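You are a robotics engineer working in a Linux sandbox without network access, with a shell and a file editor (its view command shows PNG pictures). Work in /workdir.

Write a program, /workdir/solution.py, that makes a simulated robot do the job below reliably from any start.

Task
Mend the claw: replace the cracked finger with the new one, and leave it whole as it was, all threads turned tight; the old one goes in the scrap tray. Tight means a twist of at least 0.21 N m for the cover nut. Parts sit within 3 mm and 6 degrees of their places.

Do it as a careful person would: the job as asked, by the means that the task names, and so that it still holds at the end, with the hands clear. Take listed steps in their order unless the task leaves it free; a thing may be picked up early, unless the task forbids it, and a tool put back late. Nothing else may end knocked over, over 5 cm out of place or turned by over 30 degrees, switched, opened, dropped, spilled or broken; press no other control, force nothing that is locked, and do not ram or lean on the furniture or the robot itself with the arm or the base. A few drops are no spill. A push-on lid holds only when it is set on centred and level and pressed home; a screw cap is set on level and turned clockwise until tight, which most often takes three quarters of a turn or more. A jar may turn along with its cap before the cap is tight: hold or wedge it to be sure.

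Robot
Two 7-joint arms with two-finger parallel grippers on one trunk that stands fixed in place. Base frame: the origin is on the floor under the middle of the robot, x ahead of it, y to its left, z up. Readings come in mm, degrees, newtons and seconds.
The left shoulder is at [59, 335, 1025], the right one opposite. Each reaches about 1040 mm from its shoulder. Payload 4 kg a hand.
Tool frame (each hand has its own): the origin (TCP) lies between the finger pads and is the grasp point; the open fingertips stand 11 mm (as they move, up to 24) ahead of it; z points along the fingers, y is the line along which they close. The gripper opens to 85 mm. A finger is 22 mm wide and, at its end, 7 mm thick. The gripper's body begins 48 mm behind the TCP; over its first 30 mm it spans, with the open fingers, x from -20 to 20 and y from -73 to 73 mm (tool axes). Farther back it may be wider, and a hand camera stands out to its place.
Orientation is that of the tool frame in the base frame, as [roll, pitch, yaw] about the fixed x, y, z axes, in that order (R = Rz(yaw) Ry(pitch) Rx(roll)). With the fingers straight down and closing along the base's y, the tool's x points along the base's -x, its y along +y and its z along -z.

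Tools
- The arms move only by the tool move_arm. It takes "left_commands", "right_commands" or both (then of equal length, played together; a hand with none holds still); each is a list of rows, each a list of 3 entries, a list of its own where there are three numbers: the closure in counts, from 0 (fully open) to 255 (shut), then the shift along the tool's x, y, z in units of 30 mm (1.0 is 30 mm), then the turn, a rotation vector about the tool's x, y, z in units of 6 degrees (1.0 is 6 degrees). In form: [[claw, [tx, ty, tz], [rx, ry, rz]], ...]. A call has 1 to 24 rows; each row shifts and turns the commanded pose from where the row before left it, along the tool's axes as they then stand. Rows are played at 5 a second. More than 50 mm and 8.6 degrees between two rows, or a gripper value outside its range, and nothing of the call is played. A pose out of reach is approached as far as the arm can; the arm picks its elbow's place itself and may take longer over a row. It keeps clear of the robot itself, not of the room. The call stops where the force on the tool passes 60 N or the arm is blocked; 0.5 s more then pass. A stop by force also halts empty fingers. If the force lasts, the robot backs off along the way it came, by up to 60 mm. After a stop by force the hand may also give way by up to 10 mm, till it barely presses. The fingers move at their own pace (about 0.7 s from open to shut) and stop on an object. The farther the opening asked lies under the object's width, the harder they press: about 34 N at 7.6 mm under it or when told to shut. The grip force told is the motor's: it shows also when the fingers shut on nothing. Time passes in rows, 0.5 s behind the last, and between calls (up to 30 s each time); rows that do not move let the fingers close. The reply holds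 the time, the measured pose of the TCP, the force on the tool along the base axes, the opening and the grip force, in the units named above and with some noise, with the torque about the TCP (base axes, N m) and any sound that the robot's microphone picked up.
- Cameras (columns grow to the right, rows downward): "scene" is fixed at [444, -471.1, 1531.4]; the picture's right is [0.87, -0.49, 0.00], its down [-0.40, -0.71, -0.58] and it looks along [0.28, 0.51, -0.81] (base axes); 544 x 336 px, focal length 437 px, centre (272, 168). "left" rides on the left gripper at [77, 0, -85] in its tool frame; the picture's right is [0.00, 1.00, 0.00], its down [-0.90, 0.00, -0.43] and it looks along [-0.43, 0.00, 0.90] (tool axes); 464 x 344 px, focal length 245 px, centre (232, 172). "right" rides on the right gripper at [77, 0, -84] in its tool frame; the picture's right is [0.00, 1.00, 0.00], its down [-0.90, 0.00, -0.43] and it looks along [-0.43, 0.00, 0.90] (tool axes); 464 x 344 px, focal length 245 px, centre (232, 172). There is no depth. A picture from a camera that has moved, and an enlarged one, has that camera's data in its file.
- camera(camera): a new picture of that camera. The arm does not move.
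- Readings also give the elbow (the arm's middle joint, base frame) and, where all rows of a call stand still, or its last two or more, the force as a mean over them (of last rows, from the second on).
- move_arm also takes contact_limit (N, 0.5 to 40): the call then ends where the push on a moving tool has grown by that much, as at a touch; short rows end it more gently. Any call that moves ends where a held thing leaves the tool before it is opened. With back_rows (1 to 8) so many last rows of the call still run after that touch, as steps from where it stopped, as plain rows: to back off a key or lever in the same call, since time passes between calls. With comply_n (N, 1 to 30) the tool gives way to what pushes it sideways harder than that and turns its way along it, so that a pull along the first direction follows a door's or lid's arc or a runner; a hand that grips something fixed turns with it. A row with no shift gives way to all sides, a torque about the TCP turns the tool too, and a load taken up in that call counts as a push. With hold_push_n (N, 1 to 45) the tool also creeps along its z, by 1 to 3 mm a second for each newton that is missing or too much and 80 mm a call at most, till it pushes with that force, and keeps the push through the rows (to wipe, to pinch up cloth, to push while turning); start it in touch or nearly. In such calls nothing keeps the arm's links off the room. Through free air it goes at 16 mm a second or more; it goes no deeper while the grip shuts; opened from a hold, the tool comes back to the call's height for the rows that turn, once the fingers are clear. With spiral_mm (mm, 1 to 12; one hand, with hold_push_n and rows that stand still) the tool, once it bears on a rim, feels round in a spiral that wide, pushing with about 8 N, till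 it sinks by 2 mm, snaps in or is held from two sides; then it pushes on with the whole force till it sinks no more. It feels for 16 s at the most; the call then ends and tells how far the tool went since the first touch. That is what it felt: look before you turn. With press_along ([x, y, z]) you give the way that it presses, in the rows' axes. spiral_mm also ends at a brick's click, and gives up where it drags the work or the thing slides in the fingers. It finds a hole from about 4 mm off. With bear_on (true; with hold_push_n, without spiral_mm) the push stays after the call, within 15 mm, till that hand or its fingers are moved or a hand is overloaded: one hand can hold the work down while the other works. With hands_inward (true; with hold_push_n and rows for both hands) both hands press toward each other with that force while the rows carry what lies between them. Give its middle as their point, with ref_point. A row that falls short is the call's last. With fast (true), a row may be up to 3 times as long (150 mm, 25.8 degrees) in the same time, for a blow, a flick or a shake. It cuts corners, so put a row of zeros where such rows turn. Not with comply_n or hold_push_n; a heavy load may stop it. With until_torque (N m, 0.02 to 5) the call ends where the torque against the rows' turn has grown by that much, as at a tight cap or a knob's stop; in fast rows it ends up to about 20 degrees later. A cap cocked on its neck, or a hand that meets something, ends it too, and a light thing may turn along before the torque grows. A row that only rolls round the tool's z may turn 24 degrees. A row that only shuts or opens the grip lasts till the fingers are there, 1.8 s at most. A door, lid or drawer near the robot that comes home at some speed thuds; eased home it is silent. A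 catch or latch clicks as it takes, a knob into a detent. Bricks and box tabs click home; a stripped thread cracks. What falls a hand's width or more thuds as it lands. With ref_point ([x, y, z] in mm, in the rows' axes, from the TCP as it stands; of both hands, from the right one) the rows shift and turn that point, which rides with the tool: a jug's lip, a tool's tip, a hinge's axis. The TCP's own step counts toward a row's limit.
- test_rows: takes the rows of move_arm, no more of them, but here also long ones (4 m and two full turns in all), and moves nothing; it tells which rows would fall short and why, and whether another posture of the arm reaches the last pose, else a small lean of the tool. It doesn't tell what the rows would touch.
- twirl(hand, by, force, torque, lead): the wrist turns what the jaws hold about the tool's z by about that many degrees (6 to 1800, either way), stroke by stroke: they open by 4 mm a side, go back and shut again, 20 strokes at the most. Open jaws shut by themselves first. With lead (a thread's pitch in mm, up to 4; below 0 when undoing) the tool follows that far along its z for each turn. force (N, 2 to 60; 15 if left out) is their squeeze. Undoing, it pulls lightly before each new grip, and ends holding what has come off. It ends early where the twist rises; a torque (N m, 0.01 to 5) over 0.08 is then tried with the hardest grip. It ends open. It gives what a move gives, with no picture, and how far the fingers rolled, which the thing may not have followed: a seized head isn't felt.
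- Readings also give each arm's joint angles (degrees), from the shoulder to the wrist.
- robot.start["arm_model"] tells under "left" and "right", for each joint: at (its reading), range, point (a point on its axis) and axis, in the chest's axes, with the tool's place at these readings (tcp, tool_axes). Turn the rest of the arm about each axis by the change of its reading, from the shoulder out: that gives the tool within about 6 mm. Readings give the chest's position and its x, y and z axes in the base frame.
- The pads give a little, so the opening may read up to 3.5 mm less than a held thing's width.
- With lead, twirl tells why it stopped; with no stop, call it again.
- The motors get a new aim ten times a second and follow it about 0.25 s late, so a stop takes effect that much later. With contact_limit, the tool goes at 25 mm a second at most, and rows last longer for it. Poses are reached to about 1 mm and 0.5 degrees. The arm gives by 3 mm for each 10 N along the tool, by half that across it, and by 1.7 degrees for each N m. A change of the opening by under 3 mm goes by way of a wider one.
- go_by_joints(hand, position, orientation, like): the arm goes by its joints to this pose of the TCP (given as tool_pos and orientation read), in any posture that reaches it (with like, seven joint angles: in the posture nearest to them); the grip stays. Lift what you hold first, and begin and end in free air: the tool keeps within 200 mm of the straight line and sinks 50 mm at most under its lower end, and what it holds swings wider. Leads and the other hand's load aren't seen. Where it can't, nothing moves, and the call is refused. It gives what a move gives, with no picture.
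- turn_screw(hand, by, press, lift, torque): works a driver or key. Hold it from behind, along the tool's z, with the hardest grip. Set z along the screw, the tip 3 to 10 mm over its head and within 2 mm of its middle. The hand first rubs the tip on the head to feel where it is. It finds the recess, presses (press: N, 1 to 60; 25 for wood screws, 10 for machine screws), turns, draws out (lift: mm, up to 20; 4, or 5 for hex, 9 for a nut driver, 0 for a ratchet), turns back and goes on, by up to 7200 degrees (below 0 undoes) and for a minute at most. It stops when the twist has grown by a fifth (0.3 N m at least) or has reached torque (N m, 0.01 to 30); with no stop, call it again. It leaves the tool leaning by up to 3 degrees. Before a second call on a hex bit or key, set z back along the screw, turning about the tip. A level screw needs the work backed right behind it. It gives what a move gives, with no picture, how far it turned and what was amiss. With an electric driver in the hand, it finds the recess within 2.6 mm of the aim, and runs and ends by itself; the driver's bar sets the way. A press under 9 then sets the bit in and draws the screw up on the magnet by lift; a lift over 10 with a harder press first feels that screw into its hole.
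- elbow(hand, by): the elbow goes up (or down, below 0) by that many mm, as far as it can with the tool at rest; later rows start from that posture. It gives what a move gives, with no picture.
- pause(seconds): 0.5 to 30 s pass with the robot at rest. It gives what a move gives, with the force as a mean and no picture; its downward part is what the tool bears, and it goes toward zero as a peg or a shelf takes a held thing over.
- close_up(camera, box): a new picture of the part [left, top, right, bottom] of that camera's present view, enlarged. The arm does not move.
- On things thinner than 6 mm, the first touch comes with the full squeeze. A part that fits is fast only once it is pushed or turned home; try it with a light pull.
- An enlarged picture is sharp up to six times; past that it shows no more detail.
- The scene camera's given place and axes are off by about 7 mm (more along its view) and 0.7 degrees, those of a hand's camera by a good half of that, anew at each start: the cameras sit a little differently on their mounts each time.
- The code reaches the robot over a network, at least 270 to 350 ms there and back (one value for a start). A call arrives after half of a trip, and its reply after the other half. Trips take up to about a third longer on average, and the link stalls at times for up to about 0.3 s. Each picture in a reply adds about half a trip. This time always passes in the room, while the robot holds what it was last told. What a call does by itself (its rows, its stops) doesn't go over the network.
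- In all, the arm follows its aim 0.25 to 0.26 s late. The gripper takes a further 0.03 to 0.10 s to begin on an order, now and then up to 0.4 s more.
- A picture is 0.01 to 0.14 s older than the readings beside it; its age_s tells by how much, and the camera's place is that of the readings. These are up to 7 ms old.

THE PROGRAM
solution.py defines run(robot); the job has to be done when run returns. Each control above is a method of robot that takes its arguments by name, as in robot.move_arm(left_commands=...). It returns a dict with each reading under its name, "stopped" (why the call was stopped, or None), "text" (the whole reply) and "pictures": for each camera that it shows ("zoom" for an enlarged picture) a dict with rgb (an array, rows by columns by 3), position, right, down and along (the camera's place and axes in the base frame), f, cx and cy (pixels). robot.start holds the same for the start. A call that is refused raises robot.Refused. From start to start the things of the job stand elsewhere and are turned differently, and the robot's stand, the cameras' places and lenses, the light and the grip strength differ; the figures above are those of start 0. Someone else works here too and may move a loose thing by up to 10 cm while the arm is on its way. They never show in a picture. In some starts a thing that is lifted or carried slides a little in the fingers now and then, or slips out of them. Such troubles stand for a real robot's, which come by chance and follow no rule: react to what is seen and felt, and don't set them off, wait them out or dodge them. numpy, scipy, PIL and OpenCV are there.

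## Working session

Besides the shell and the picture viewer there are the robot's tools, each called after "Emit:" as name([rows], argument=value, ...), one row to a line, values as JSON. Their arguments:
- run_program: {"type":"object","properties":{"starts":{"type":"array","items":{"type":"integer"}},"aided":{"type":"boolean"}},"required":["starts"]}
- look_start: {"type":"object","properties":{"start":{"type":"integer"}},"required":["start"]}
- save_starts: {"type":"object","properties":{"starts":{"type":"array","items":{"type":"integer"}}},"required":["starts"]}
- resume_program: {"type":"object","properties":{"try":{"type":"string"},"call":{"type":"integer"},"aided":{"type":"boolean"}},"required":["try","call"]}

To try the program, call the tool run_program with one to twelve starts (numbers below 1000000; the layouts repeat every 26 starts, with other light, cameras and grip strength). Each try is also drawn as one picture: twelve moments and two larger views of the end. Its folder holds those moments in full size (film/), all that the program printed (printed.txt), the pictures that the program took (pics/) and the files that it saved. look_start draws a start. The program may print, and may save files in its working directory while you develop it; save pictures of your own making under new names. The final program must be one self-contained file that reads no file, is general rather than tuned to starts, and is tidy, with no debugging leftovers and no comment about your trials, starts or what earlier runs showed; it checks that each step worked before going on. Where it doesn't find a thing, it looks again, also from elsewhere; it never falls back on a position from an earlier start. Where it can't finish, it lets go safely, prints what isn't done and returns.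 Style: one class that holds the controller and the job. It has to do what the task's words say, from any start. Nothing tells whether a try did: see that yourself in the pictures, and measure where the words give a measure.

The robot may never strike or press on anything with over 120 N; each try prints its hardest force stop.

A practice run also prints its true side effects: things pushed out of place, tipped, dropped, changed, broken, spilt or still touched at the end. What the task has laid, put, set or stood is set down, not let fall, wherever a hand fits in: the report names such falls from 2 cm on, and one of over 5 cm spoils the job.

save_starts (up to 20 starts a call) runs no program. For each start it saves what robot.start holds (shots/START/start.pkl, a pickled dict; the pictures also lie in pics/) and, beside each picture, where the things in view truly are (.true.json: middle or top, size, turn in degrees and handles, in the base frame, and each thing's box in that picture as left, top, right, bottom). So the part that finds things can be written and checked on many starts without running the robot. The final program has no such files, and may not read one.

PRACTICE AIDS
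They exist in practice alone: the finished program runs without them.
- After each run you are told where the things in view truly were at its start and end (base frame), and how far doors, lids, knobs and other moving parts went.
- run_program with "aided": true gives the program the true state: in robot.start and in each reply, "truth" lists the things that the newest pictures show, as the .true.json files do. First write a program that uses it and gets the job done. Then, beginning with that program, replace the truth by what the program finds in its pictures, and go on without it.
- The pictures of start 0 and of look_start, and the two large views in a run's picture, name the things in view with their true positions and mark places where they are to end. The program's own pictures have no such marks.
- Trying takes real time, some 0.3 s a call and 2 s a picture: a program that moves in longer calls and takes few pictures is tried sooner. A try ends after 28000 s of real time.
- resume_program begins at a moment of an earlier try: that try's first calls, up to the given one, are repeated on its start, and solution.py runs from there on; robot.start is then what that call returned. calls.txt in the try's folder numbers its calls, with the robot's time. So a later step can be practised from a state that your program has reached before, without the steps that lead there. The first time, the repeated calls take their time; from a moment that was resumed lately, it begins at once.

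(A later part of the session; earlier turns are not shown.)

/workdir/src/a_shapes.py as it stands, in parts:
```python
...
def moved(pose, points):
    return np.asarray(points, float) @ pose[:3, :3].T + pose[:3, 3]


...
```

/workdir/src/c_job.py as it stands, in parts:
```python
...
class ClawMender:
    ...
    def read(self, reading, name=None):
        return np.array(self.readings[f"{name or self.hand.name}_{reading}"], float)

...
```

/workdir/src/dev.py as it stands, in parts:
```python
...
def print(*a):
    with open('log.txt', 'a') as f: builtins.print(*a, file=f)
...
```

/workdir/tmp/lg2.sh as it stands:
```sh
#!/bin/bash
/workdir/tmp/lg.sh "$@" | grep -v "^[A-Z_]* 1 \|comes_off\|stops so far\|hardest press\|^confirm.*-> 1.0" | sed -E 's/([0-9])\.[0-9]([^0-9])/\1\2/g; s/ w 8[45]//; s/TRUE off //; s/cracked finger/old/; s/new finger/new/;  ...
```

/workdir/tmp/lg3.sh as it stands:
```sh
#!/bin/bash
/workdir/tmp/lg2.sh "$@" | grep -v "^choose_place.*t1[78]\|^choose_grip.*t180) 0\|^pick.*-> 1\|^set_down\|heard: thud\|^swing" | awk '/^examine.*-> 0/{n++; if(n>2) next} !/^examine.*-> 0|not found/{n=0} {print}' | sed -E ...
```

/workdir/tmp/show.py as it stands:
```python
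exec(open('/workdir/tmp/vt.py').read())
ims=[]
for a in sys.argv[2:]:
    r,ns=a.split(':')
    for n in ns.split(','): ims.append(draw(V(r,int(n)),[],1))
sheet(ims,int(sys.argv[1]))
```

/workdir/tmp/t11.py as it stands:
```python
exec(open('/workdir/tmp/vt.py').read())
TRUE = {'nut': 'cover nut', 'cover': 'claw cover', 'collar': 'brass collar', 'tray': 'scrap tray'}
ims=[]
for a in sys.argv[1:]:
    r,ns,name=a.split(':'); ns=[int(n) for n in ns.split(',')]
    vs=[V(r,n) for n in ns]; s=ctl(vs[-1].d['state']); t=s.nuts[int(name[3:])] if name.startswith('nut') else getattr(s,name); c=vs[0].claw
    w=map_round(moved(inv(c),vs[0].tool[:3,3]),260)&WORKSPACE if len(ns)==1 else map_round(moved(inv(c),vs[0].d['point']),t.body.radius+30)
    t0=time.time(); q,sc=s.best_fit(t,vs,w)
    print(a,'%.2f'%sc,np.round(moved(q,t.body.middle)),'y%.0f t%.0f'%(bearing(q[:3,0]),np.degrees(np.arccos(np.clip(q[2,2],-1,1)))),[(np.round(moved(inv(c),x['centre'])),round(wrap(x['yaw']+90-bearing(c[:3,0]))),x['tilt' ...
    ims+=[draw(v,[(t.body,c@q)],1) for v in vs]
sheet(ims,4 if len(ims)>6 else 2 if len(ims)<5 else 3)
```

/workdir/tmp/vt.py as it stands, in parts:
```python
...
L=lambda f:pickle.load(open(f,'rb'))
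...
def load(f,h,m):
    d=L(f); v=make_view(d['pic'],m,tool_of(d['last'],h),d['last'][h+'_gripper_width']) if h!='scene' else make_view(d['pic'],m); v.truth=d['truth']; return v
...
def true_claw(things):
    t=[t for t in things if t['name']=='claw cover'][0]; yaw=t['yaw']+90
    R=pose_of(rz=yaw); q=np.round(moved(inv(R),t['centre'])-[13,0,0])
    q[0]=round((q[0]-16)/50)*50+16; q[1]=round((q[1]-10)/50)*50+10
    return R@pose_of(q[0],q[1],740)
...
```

```bash
cd /workdir; for s in 5 19; do echo "#### $s"; tmp/lg3.sh 021_start$s 2 | grep -v "^height\|torque grew\|^ERR\|^FIXED" | cut -c1-105; done
```

```text
#### 5
== step 2 t 71.9
DROP nut (-9 27 87 y-16 t0)
FIT 3 (33 2 48 y-114 t60) 0.44 v022
ex l nut 0 (-9 27 87 y-16 t0) [ 83 -33 -25] y 0 t 0 S 0.51 v021
FIT 3 (31 3 64 y-96 t83) 0.37 v026
ex l nut 0 (-9 27 87 y-16 t0) [ 83 -33 -25] y 0 t 0 S 0.46 v025
ex l nut 0 (-9 27 87 y-16 t0) [ 83 -33 -25] y 0 t 0 S 0.23 v029
FIT 3 (33 -1 49 y-105 t60) 0.45 v033
ex l nut 1 (33 -1 49 y-105 t60) [ 37 -37 15] y 0 t 0 S 0.35 v032
Setback: something is in the way of the nut.
ex l nut 0 (33 -1 49 y-105 t60) [ 37 -37 15] y 0 t 0 S 0.31 v038
FIT 3 (32 -2 65 y-90 t91) 0.33 v042
ex l nut 0 (33 -1 49 y-105 t60) [ 37 -37 15] y 0 t 0 S 0.52 v041
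FIT 3 (16 -1 63 y83 t70) 0.34 v046
ex l nut 0 (33 -1 49 y-105 t60) [ 37 -37 15] y 0 t 0 S 0.39 v045
ex l nut 0 (33 -1 49 y-105 t60) [ 37 -37 15] y 0 t 0 S 0.17 v049
nut was not found.
FIT 3 (33 1 45 y-68 t64) 0.64 v061
ex l nut 1 (33 1 45 y-68 t64) [ 40 -39 20] y 0 t 0 S 0.76 v060
grip l nut (20 1 73 y0 t168) 0
Setback: something is in the way of the nut.
ex l nut 0 (33 1 45 y-68 t64) [ 40 -39 20] y 0 t 0 S 0.31 v065
FIT 3 (15 -2 64 y-70 t71) 0.36 v069
ex l nut 0 (33 1 45 y-68 t64) [ 40 -39 20] y 0 t 0 S 0.30 v068
FIT 3 (33 2 65 y-89 t92) 0.32 v073
ex l nut 0 (33 1 45 y-68 t64) [ 40 -39 20] y 0 t 0 S 0.50 v072
ex l nut 0 (33 1 45 y-68 t64) [ 40 -39 20] y 0 t 0 S 0.16 v076
nut was not found.
GAVE UP
== step 3 t 846.9
== step 4 t 978.0
== step 5 t 1001.9
DROP collar (-26 39 86 y-109 t0)
ex l collar 1 (-7 114 0 y81) [-0 0 0] y -31 t 0 S 0.86 v098
DROP collar (-1 -9 87 y73 t0)
FIT 3 (-82 -10 8 y50 t86) 0.60 v104
ex l collar 1 (-82 -10 8 y50 t86) [-0 1 0] y -40 t 90 S 0.63 v103
grip l collar (-95 -12 32 y-39 t156) 0
fingers missed the collar.
collar was not found.
ex l collar 0 (-82 -10 8 y50 t86) [-0 1 0] y -40 t 90 S 0.17 v128
ex l collar 0 (-82 -10 8 y50 t86) [-0 1 0] y -40 t 90 S 0.11 v132
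collar was not found.
GAVE UP
DROP cover (41 -31 86 y150 t0)
ex l cover 1 (116 -13 0 y165) [0 1 0 ] y 165 t 0 S 0.69 v141
DROP cover (-3 -34 84 y166)
FIT 3 (-28 -61 27 y-163 t21) 0.58 v147
ex l cover 1 (-28 -61 27 y-163 t21) [-0 0 0] y -161 t 22 S 0.57 v146
grip l cover (-53 -77 57 y-73 t163) 0
pick l cover 0 (-27 -62 74 y-166 t23) w 11 [-0 -0 0] y -162 t 23
DROP cover (57 -33 87 y-150 t0)
ex l cover 0 (57 -33 87 y-150 t0) [ 46 70 -79] y 166 t 122 S 0.19 v153
ex l cover 0 (57 -33 87 y-150 t0) [ 46 70 -79] y 166 t 122 S 0.16 v156
cover was not found.
FIT 3 (106 -468 36 y7 t108) 0.13 v193
ex l cover 0 (57 -33 87 y-150 t0) [ 46 70 -79] y 166 t 122 S 0.33 v192
ex l cover 0 (57 -33 87 y-150 t0) [ 46 70 -79] y 166 t 122 S 0.23 v196
FIT 3 (37 30 10 y-146 t16) 0.25 v203
ex l cover 0 (57 -33 87 y-150 t0) [ 46 70 -79] y 166 t 122 S 0.45 v202
ex l cover 0 (57 -33 87 y-150 t0) [ 46 70 -79] y 166 t 122 S 0.20 v206
cover was not found.
ex l cover 0 (57 -33 87 y-150 t0) [ 46 70 -79] y 166 t 122 S 0.07 v230
ex l cover 0 (57 -33 87 y-150 t0) [ 46 70 -79] y 166 t 122 S 0.17 v233
cover was not found.
FIT 3 (33 -408 38 y5 t82) 0.17 v249
ex l cover 0 (57 -33 87 y-150 t0) [ 46 70 -79] y 166 t 122 S 0.33 v248
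ex l cover 0 (57 -33 87 y-150 t0) [ 46 70 -79] y 166 t 122 S 0.17 v252
FIT 3 (130 -25 33 y-10 t122) 0.37 v259
ex l cover 1 (130 -25 33 y-10 t122) [-1 1 0] y 166 t 122 S 0.29 v258
grip l cover (129 -24 31 y-103 t168) 2
pick l cover 0 (138 -26 77 y-6 t102) w 22 [-2 0 -0] y 167 t 117
turn_over l cover t3142 (-61 -120 112 y-91) w 11 [0 0 0] y -91 t 0
DROP old (-68 -0 87 y-21 t0)
ex l old 1 (-87 20 15 y-29 t179) [-0 0 1 ] y 150 t 180 S 0.52 v268
pick l old 0 (-88 21 61 y-29 t179) w 14 [0 0 1 ] y 150 t 180
pick l old 0 (74 -220 62 y2 t180) w 14 [ 0 -0 1] y -177 t 180
DROP old (-27 84 103 y28 t179)
ex l old 1 (-61 100 5 y15 t0) [-0 0 0] y 16 t 0 S 0.50 v274
DROP old (-30 34 86 y-22 t0)
FIT 3 (-52 8 21 y-32 t13) 0.50 v284
ex l old 1 (-52 8 21 y-32 t13) [-0 0 0] y -31 t 14 S 0.48 v283
pick l old 0 (-52 8 68 y-31 t12) w 14 [-1 0 0] y -29 t 13
== step 6 t 3416.9
== step 7 t 3416.9
Not done: take the collar off; put the old in the tray; fit the new; put the collar back; put the cover b
#### 19
== step 2 t 64.8
== step 3 t 189.9
== step 4 t 312.9
== step 5 t 338.0
DROP collar (1 36 86 y-83 t0)
ex l collar 1 (-42 105 0 y119) [ 0 -0 0] y 172 t 0 S 0.73 v024
DROP collar (-14 65 86 y28 t0)
ex l collar 1 (-15 65 24 y103 t1) [0 0 0] y 84 t 0 S 0.60 v029
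pick l collar 0 (-14 65 69 y103 t0) w 17 [0 0 0 ] y 84 t 0
DROP collar (-27 17 87 y14 t0)
FIT 3 (22 -150 13 y-6 t89) 0.37 v036
ex l collar 0 (-27 17 87 y14 t0) [ 46 -5 -46] y 0 t 0 S 0.38 v035
collar was not found.
FIT 3 (22 -150 12 y173 t86) 0.39 v048
ex l collar 0 (-27 17 87 y14 t0) [ 46 -5 -46] y 0 t 0 S 0.37 v047
collar was not found.
FIT 3 (22 -149 13 y-6 t89) 0.36 v060
ex l collar 0 (-27 17 87 y14 t0) [ 46 -5 -46] y 0 t 0 S 0.38 v059
FIT 3 (22 -150 13 y172 t87) 0.39 v065
ex l collar 0 (-27 17 87 y14 t0) [ 46 -5 -46] y 0 t 0 S 0.37 v064
FIT 3 (23 -150 12 y172 t86) 0.36 v071
ex l collar 0 (-27 17 87 y14 t0) [ 46 -5 -46] y 0 t 0 S 0.37 v070
collar was not found.
FIT 3 (22 -150 13 y172 t86) 0.39 v078
ex l collar 0 (-27 17 87 y14 t0) [ 46 -5 -46] y 0 t 0 S 0.37 v077
collar was not found.
GAVE UP
DROP old (-23 84 87 y26 t0)
FIT 3 (-44 98 16 y64 t173) 0.49 v092
ex l old 1 (-44 98 16 y64 t173) [1 0 0 ] y -116 t 180 S 0.53 v091
grip l old (-84 16 28 y64 t168) 4
pick l old 0 (-47 97 60 y64 t179) w 13 [0 0 0] y -116 t 180
pick l old 0 (1 -133 66 y-9 t179) w 14 [0 0 0] y 170 t 180
DROP old (-18 33 101 y-15 t179)
ex l old 1 (-68 32 16 y8 t179) [ 1 -0 -0] y -172 t 180 S 0.52 v099
pick l old 0 (-68 31 60 y8 t179) w 14 [-0 -0 0] y -170 t 180
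pick l old 0 (2 -130 65 y-5 t179) w 14 [0 0 0] y 175 t 180
DROP old (-49 19 102 y7 t179)
ex l old 1 (-11 -34 0 y-84) [-44 -60 18] y -57 t 90 S 0.35 v106
grip l old (-28 76 22 y-83 t125) 4
! the left upper arm leant on something, up to 60 N
! the arm was blocked (upper arm on something outside)
Setback: a move was the arm was blocked (upper arm on something outside)
grip l old (-23 75 22 y-85 t125) 4
! the left upper arm leant on something, up to 51 N
! the arm was blocked (upper arm on something outside)
Setback: a move was the arm was blocked (upper arm on something outside)
grip l old (-25 71 27 y-83 t140) 4
! the left upper arm leant on something, up to 74 N
! the arm was blocked (upper arm on something outside)
Setback: a move was the arm was blocked (upper arm on something outside)
! the left upper arm leant on something, up to 34 N
grip l old (-33 54 28 y-83 t156) 4
Setback: something is in the way of the old.
GAVE UP
! the force on the tool passed its limit at 60 N (the readings are from after the stop)
Setback: a move was the force on the tool passed its limit at 60 N (the readings are from after the stop)
! the force on the tool passed its limit at 76 N (the readings are from after the stop)
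Setback: a move was the force on the tool passed its limit at 76 N (the readings are from after the stop)
== step 6 t 1203.1
== step 7 t 1205.1
Not done: take the collar off; put the old in the tray; fit the new; put the collar back; put the cover b
```

```bash
cd /workdir; for s in 22 7; do echo "#### $s"; tmp/lg3.sh 021_start$s 1 | grep -v "^height\|torque grew\|^ERR\|^FIXED\|^FIT\|^find\|^measure\|^== step" | cut -c1-95; done
```

```text
#### 22
ex r tray 1 (46 -126 0 y-1) [-0 -1 -0] y 179 t 0 S 0.68 v012
ex r new 1 (28 231 0 y114) [-0 -1 0] y 115 t 0 S 0.57 v015
DROP new (-20 -16 88 y24 t0)
ex r new 1 (-15 -76 41 y-2 t179) [ 0 -1 -0] y 178 t 180 S 0.57 v020
pick r new 0 (-15 -75 85 y-2 t179) w 14 [-0 -1 -0] y -179 t 180
! the left upper arm leant on something, up to 29 N
! the arm was blocked
! the left upper arm leant on something, up to 68 N
! the arm was blocked (upper arm on something outside)
Setback: a move was the arm was blocked (upper arm on something outside)
ex r new 1 (-69 129 0 y-25) [ 1 -0 0] y -26 t 0 S 0.59 v024
DROP new (14 -29 87 y7 t0)
ex r new 1 (-15 -40 52 y20 t31) [ 0 -0 0] y 24 t 31 S 0.46 v029
grip r new (-66 -54 56 y26 t168) 0
pick r new 0 (-15 -38 98 y23 t30) w 14 [-0 -1 0] y 22 t 31
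place r new (-70 130 28 y28 t161)
DROP new (-12 3 87 y-4 t0)
ex r new 1 (-32 1 37 y5 t22) [ 0 -1 -0] y 3 t 22 S 0.51 v036
grip r new (-119 -1 35 y2 t163) 4
pick r new 0 (-31 -0 82 y4 t24) w 14 [ 1 -0 -0] y 1 t 22
DROP new (14 67 87 y21 t0)
ex r new 1 (-21 120 17 y32 t88) [ 0 -1 -0] y -57 t 90 S 0.40 v043
grip r new (-67 100 26 y33 t180) 1
pick r new 0 (-21 120 63 y32 t90) w 16 [ 0 0 -0] y -57 t 90
turn_over r new t482 (-12 138 118 y-13) w 14 [ 1 -0 0] y -14 t 0
DROP new (-2 91 87 y5 t0)
ex r new 1 (-35 101 0 y52) [ 0 -0 0] y 53 t 0 S 0.54 v051
DROP nut (-4 -58 86 y-72 t0)
ex r nut 1 (-51 -99 3 y-25 t4) [ 0 -1 0] y -25 t 0 S 0.51 v058
grip r nut (-47 -104 34 y0 t163) 0
fingers missed the nut.
ex r nut 0 (-51 -99 3 y-25 t4) [ 39 -71 0] y -24 t 0 S 0.34 v062
ex r nut 0 (-51 -99 3 y-25 t4) [ 39 -71 0] y -24 t 0 S 0.18 v065
ex r nut 0 (-51 -99 3 y-25 t4) [ 39 -71 0] y -24 t 0 S 0.38 v068
ex r nut 0 (-51 -99 3 y-25 t4) [ 39 -71 0] y -24 t 0 S 0.00 v072
ex r nut 0 (-51 -99 3 y-25 t4) [ 39 -71 0] y -24 t 0 S 0.56 v075
ex r nut 0 (-51 -99 3 y-25 t4) [ 39 -71 0] y -24 t 0 S 0.31 v080
ex r nut 0 (-51 -99 3 y-25 t4) [ 39 -71 0] y -24 t 0 S 0.14 v084
nut was not found.
ex r nut 0 (-51 -99 3 y-25 t4) [ 39 -71 0] y -24 t 0 S 0.30 v093
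ex r nut 0 (-51 -99 3 y-25 t4) [ 39 -71 0] y -24 t 0 S 0.34 v097
ex r nut 0 (-51 -99 3 y-25 t4) [ 39 -71 0] y -24 t 0 S 0.28 v101
ex r nut 0 (-51 -99 3 y-25 t4) [ 39 -71 0] y -24 t 0 S 0.60 v105
ex r nut 0 (-51 -99 3 y-25 t4) [ 39 -71 0] y -24 t 0 S 0.28 v110
ex r nut 0 (-51 -99 3 y-25 t4) [ 39 -71 0] y -24 t 0 S 0.13 v114
nut was not found.
ex r nut 0 (-51 -99 3 y-25 t4) [ 39 -71 0] y -24 t 0 S 0.35 v127
ex r nut 0 (-51 -99 3 y-25 t4) [ 39 -71 0] y -24 t 0 S 0.15 v131
ex r nut 0 (-51 -99 3 y-25 t4) [ 39 -71 0] y -24 t 0 S 0.41 v134
ex r nut 0 (-51 -99 3 y-25 t4) [ 39 -71 0] y -24 t 0 S 0.30 v138
ex r nut 0 (-51 -99 3 y-25 t4) [ 39 -71 0] y -24 t 0 S 0.12 v142
nut was not found.
GAVE UP
Not done: take the second nut off; take the cover off; take the collar off; put the old in the 
#### 7
ex r tray 1 (32 -220 0 y-0) [ 0 0 -0] y 0 t 0 S 0.71 v019
ex l new 1 (-8 190 0 y116) [-1 -0 0] y 116 t 0 S 0.57 v022
DROP new (-14 -25 86 y-0 t0)
ex r new 1 (-50 -91 0 y-18) [0 0 0] y -18 t 0 S 0.58 v027
DROP new (0 17 87 y-26 t0)
ex l new 1 (-25 20 51 y-46 t39) [-0 0 -0] y -31 t 40 S 0.54 v032
grip l new (-63 55 56 y-28 t163) 0
pick l new 0 (-24 26 99 y-37 t35) w 14 [ 0 -0 1] y -28 t 33
place l new (-80 130 28 y-92 t158)
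DROP new (-62 20 87 y-12 t0)
ex l new 1 (-53 70 37 y-4 t165) [-1 -0 -0] y 173 t 165 S 0.58 v039
grip l new (-100 69 39 y-9 t168) 0
pick l new 0 (-52 72 81 y-4 t162) w 14 [-0 -0 1] y 174 t 164
turn_over l new t388 (-24 176 115 y35) w 14 [-0 -0 -1 ] y 37 t 1
DROP new (3 60 87 y27 t0)
ex l new 1 (-55 145 16 y80 t179) [-0 -1 0] y -100 t 180 S 0.52 v047
pick l new 0 (-55 143 61 y80 t179) w 14 [ 1 -0 0] y -101 t 180
turn_over l new t504 (-21 181 112 y36) w 14 [-0 -0 -0] y 37 t 0
DROP new (-28 -21 86 y15 t0)
ex r new 1 (-26 -48 32 y8 t23) [1 0 0] y 13 t 23 S 0.53 v054
grip l new (-79 -56 44 y15 t163) 0
pick l new 0 (-27 -46 79 y10 t22) w 14 [-0 -1 0] y 14 t 22
DROP nut (-15 -2 86 y-161 t0)
ex r nut 1 (34 -0 46 y-116 t65) [-124 -17 -41] y 61 t 180 S 0.52 v063
Setback: something is in the way of the nut.
ex r nut 1 (-99 -18 -5 y51 t1) [2 0 5] y 61 t 180 S 0.55 v068
Setback: something is in the way of the nut.
ex r nut 1 (-99 -18 -4 y40 t2) [1 0 4] y 61 t 180 S 0.56 v073
pick r nut 0 (-119 -23 43 y40 t1) w 27 [0 0 5] y 61 t 180
DROP nut (31 -39 86 y-55 t0)
ex r nut 1 (29 -40 56 y-3 t5) [0 0 4] y -37 t 179 S 0.61 v079
pick r nut 0 (30 -40 103 y-3 t5) w 25 [-5 1 5 ] y -24 t 179
DROP nut (20 -7 86 y105 t0)
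ex r nut 1 (17 -9 71 y-50 t5) [ 1 -0 5] y 93 t 179 S 0.45 v085
pick r nut 0 (17 -9 116 y-50 t5) w 27 [0 0 6] y 92 t 179
DROP cover (-61 -18 87 y15 t0)
ex r cover 1 (-63 -18 39 y17 t0) [1 0 0] y 18 t 0 S 0.62 v095
pick r cover 0 (-62 -18 84 y17 t0) w 12 [-0 -0 1] y 18 t 0
DROP cover (8 -66 87 y5 t0)
ex r cover 1 (-27 -121 7 y45 t18) [1 0 0] y 48 t 18 S 0.61 v101
grip r cover (-16 -113 46 y-44 t168) 0
pick r cover 0 (-28 -121 51 y45 t16) w 11 [ 0 -0 -0] y 48 t 17
place r cover (0 -110 35 y10 t168)
DROP cover (34 -21 86 y160 t0)
ex r cover 1 (19 -20 40 y-166 t58) [1 0 0] y 168 t 58 S 0.45 v108
grip r cover (10 -25 84 y67 t168) 2
pick r cover 0 (7 -15 83 y-141 t78) w 21 [ 5 -4 0] y 161 t 77
turn_over r cover t1627 (-77 -150 121 y41) w 11 [ 1 -0 0] y 41 t 0
DROP cover (14 -41 85 y-170 t0)
ex r cover 1 (-18 -88 18 y-120 t21) [1 0 0] y -119 t 21 S 0.63 v116
grip r cover (-34 -118 43 y-30 t156) 0
pick r cover 0 (-19 -88 65 y-120 t24) w 11 [ 1 -0 0] y -118 t 24
DROP cover (-23 62 85 y-28 t0)
ex l cover 1 (-32 129 0 y-73) [-0 -0 -0] y -73 t 0 S 0.78 v123
Not done: take the cover off; take the collar off; put the old in the tray; fit the new; put th
```

```bash
cd /workdir && grep -c "slipped out" runs/021*/log.txt runs/016*/log.txt; grep -c "^   pick" runs/021*/log.txt runs/016*/log.txt; grep -n -B3 -A12 "up to 29 N" runs/021_start22/log.txt | cut -c1-170; grep -n "go_by" runs/021_start22/calls.txt; python - <<'E'
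exec(open('/workdir/tmp/vt.py').read())
for k in (11,22,19,0):
    s=L(f'shots/{k}/start.pkl'); tj=json.load(open(glob.glob(f'shots/{k}/pics/*scene*.true.json')[0]))
    try: c=true_claw(tj if isinstance(tj,list) else tj['things'])
    except Exception as e: print(k,e); continue
    for h in ('left','right'): print(k,h,s[h+'_tool_pos'],s[h+'_joint angles'],'tool',moved(inv(c),s[h+'_tool_pos']).round(),'elbow',moved(inv(c),s[h+'_elbow']).round())
E
```

```text
runs/021_start19/log.txt:0
runs/021_start22/log.txt:0
runs/021_start5/log.txt:0
runs/021_start7/log.txt:0
runs/016_start1/log.txt:1
runs/016_start22/log.txt:0
runs/016_start3/log.txt:1
runs/016_start7/log.txt:0
runs/021_start19/log.txt:11
runs/021_start22/log.txt:11
runs/021_start5/log.txt:17
runs/021_start7/log.txt:28
runs/016_start1/log.txt:12
runs/016_start22/log.txt:2
runs/016_start3/log.txt:5
runs/016_start7/log.txt:12
46-   swing_of r blue finger t121 -> -0.5 (0.0 -20.0 24.0 y-0.5 t0.0) w 84.6 TRUE off [ 0.5 -1.4  0.2] y 0 t 0
47-   choose_grip r new finger t121 -> (-65.6 -81.8 52.7 y-5.0 t180.0) cpu 0.1 0
48-   pick r new finger t131 -> 0.0 (-15.4 -75.8 85.8 y-2.0 t179.6) w 14.3 TRUE off [-0.3 -1.3 -0.4] y -179 t 180
49:      ! the left upper arm leant on something, up to 29 N
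50-      ! stops so far: 1
51-      ! stopped in row 8 (left hand): the arm was blocked; the commanded pose is now the measured one
52-      ! stops so far: 1
53-      ! the left upper arm leant on something, up to 68 N
54-      ! hardest press of base, trunk or arm so far: 67 N
55-      ! stops so far: 2
56-      ! stopped in row 5 (left hand): the arm was blocked (upper arm on something outside); the commanded pose is now the measured one
57-Setback: a move was stopped in row 5 (left hand): the arm was blocked (upper arm on something outside); the commanded pose is now the measured one.
58-      ! hardest press of base, trunk or arm so far: 67 N
59-      ! stops so far: 2
60-      look v022 right wide
61-      search FIT 1 (-69.8 129.0 0.0 y-26.3 t0.0) score 0.54
59:59 143.3 s go_by_joints
172:172 447.4 s go_by_joints
187:187 482.0 s go_by_joints
11 left [540.9, -50.2, 1086.3] [37.1, 47.8, -4.9, 26.0, 3.8, 106.2, 140.7] tool [-248.  437.  346.] elbow [-549.  414.  567.]
11 right [375.2, -523.0, 1100.8] [-9.0, 7.7, 26.7, 88.7, -3.5, 84.4, -144.2] tool [-31. -15. 361.] elbow [-338.  -73.  701.]
22 left [453.7, -74.3, 1097.5] [47.3, 36.9, 4.4, 44.7, -2.7, 98.5, 135.8] tool [-343.  358.  358.] elbow [-653.  361.  620.]
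22 right [386.3, -594.1, 1111.4] [-18.8, 15.0, 28.0, 78.3, -7.0, 88.4, -133.8] tool [-23. -57. 371.] elbow [-340.  -56.  689.]
19 left [428.0, 584.7, 1023.1] [-19.8, 20.6, 21.6, 86.5, -7.7, 74.4, -137.8] tool [ 50. 251. 283.] elbow [-251.  275.  676.]
19 right [499.0, -335.5, 1023.1] [-34.9, 27.7, -53.0, 86.2, 22.4, 77.2, 160.1] tool [-550. -450.  283.] elbow [-829. -326.  659.]
0 left [504.5, 201.9, 1022.7] [-8.7, 27.0, -38.8, 82.0, 17.0, 76.9, 149.1] tool [-162.  242.  283.] elbow [-424.  403.  661.]
0 right [419.0, -189.2, 1067.1] [-14.0, 15.5, -46.0, 89.6, 11.2, 79.7, 147.0] tool [-247. -149.  327.] elbow [-501. -323.  692.]
```

```bash
cd /workdir && python tmp/show.py 4 021_start5:102,105,106,60 021_start19:35,105,106 021_start22:57,58,59,74,76
```

```text
(no output)
```

View /workdir/tmp/v.png

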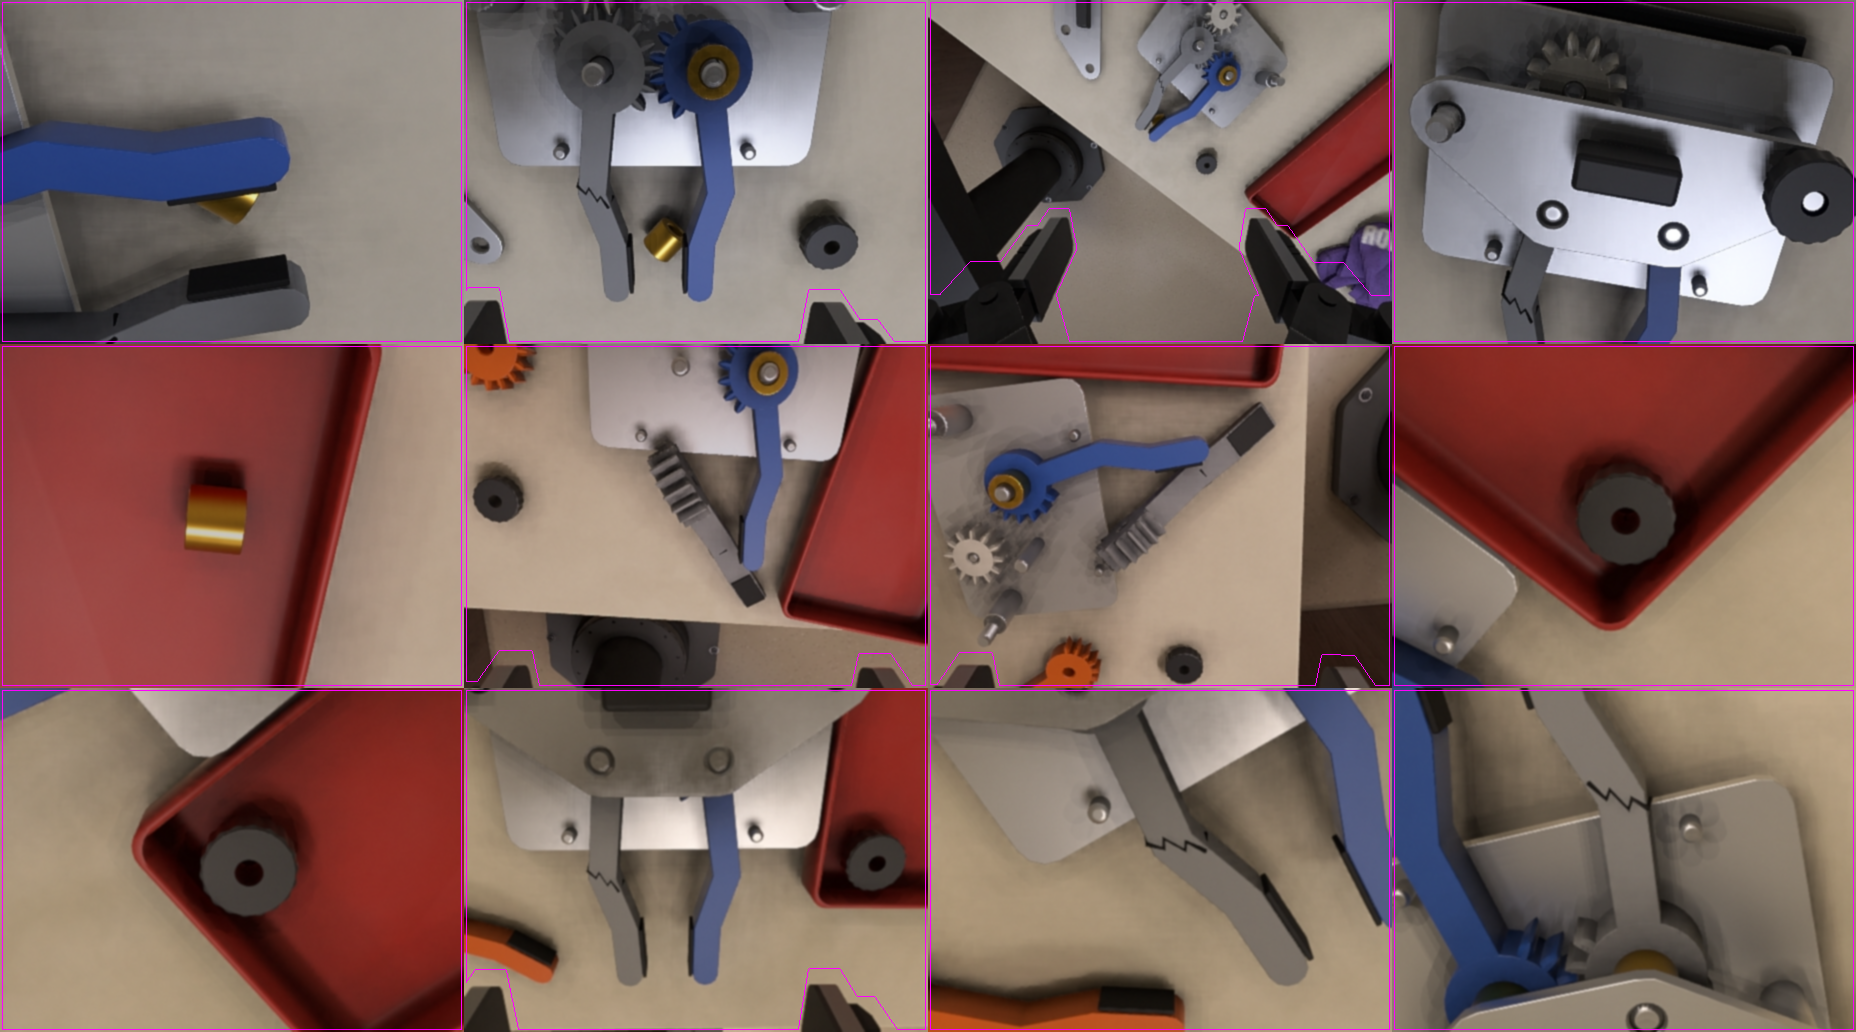

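```bash
cd /workdir && grep "nut t" runs/021_start7/log.txt | grep -v choose | sed -n '8,30p' | sed 's/  */ /g' | cut -c1-130; python tmp/t11.py 021_start22:60:nut1 021_start22:63:nut1 021_start19:105,106:old 021_start5:106:collar 021_start7:67,68:nut1 021_start5:151:cover
```

```text
 examine r nut t1018 -> 1.0 (-99.5 -18.1 -4.7 y40.6 t2.7) w 85.3 TRUE off [1.9 0.4 4.9] y 61 t 180
 pick r nut t1048 -> 0.0 (-119.4 -23.6 43.1 y40.7 t1.7) w 27.9 TRUE off [0.6 0.7 5.1] y 61 t 180
 set_down r nut t1062 (-90.5 -89.6 0.0 y-54.0 t0.0) w 39.0 TRUE off [ 0.6 -1.5 0.2] y -34 t 180
 confirm r nut t1064 -> 1.0 (-89.7 -90.7 0.0 y-54.0 t0.0) w 85.3 TRUE off [-0.2 -0.5 0.2] y -34 t 180
 confirm r nut t1072 -> 1.0 (-88.1 -90.6 0.0 y-54.0 t0.0) w 27.9 TRUE off [-2.8 0.5 0.2] y -34 t 180
 pick r nut t1075 -> 1.0 (-86.8 -90.5 44.9 y-54.0 t0.0) w 27.9 TRUE off [-2.1 0.4 0.3] y -34 t 180
 examine r nut t1096 -> 1.0 (29.2 -40.2 56.4 y-3.8 t5.5) w 85.1 TRUE off [0.6 0.9 4.8] y -37 t 179
 pick r nut t1124 -> 0.0 (30.6 -40.2 103.2 y-3.6 t5.2) w 25.9 TRUE off [-5.8 1. 5. ] y -24 t 179
 set_down r nut t1137 (-94.4 -90.8 0.0 y96.9 t0.0) w 37.2 TRUE off [ 1.5 -5.3 0.2] y 77 t 180
 confirm r nut t1139 -> 1.0 (-92.6 -95.4 0.0 y96.9 t0.0) w 85.2 TRUE off [-0.3 -0.8 0.2] y 77 t 180
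 confirm r nut t1147 -> 1.0 (-91.4 -93.5 0.0 y96.9 t0.0) w 26.2 TRUE off [-1.5 -1.7 0.2] y 78 t 180
 pick r nut t1151 -> 1.0 (-91.1 -94.3 45.3 y96.9 t0.0) w 26.2 TRUE off [-1.8 -1.9 -0.1] y 78 t 180
 examine r nut t1171 -> 1.0 (17.4 -9.9 71.3 y-50.6 t5.4) w 85.0 TRUE off [ 1.4 -0. 5.9] y 93 t 179
 pick r nut t1194 -> 0.0 (17.3 -9.8 116.8 y-50.7 t5.4) w 27.3 TRUE off [0.5 0.9 6.4] y 92 t 179
 set_down r nut t1205 (-92.0 -90.7 0.0 y-54.7 t0.0) w 37.9 TRUE off [1.1 0.5 0.2] y 85 t 180
 confirm r nut t1207 -> 1.0 (-90.2 -89.4 0.0 y-54.7 t0.0) w 84.7 TRUE off [-0.7 -0.8 0.2] y 85 t 180
 confirm r nut t1215 -> 1.0 (-88.6 -89.3 0.0 y-54.7 t0.0) w 27.6 TRUE off [-2.3 -0.9 0.2] y 85 t 180
 pick r nut t1219 -> 1.0 (-88.1 -88.8 46.1 y-54.7 t0.0) w 27.6 TRUE off [-2.8 -0.4 0.1] y 85 t 180
 set_down r nut t1230 (-87.5 -88.3 0.0 y-28.9 t0.0) w 38.6 TRUE off [-2.4 -1.9 0.2] y 111 t 180
021_start22:60:nut1 0.48 [  28. -120.    9.] y-57 t28 [(array([-90., 221.,   8.]), 20, 0), (array([  27., -123.,   12.]), -24, 0)] 5s
021_start22:63:nut1 0.46 [  25. -122.    8.] y-128 t0 [(array([-90., 221.,   8.]), 20, 0), (array([  27., -123.,   12.]), -24, 0)] 4s
021_start19:105,106:old 0.25 [-104.   -8.    2.] y34 t100 [(array([-92.,  -4.,  26.]), -57, 90)] 10s
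021_start5:106:collar 0.15 [-88.  -6.   8.] y159 t0 [(array([-88.,  -4.,   9.]), -40, 90), (array([  0., -19.,  48.]), -2, 0)] 2s
021_start7:67,68:nut1 0.53 [-100.  -19.    2.] y46 t0 [(array([-77., 112.,   8.]), 22, 0), (array([-98., -18.,   8.]), 61, 180)] 8s
021_start5:151:cover 0.35 [-141.    2.   63.] y-174 t62 [(array([128., -22.,  18.]), 166, 122)] 8s
```

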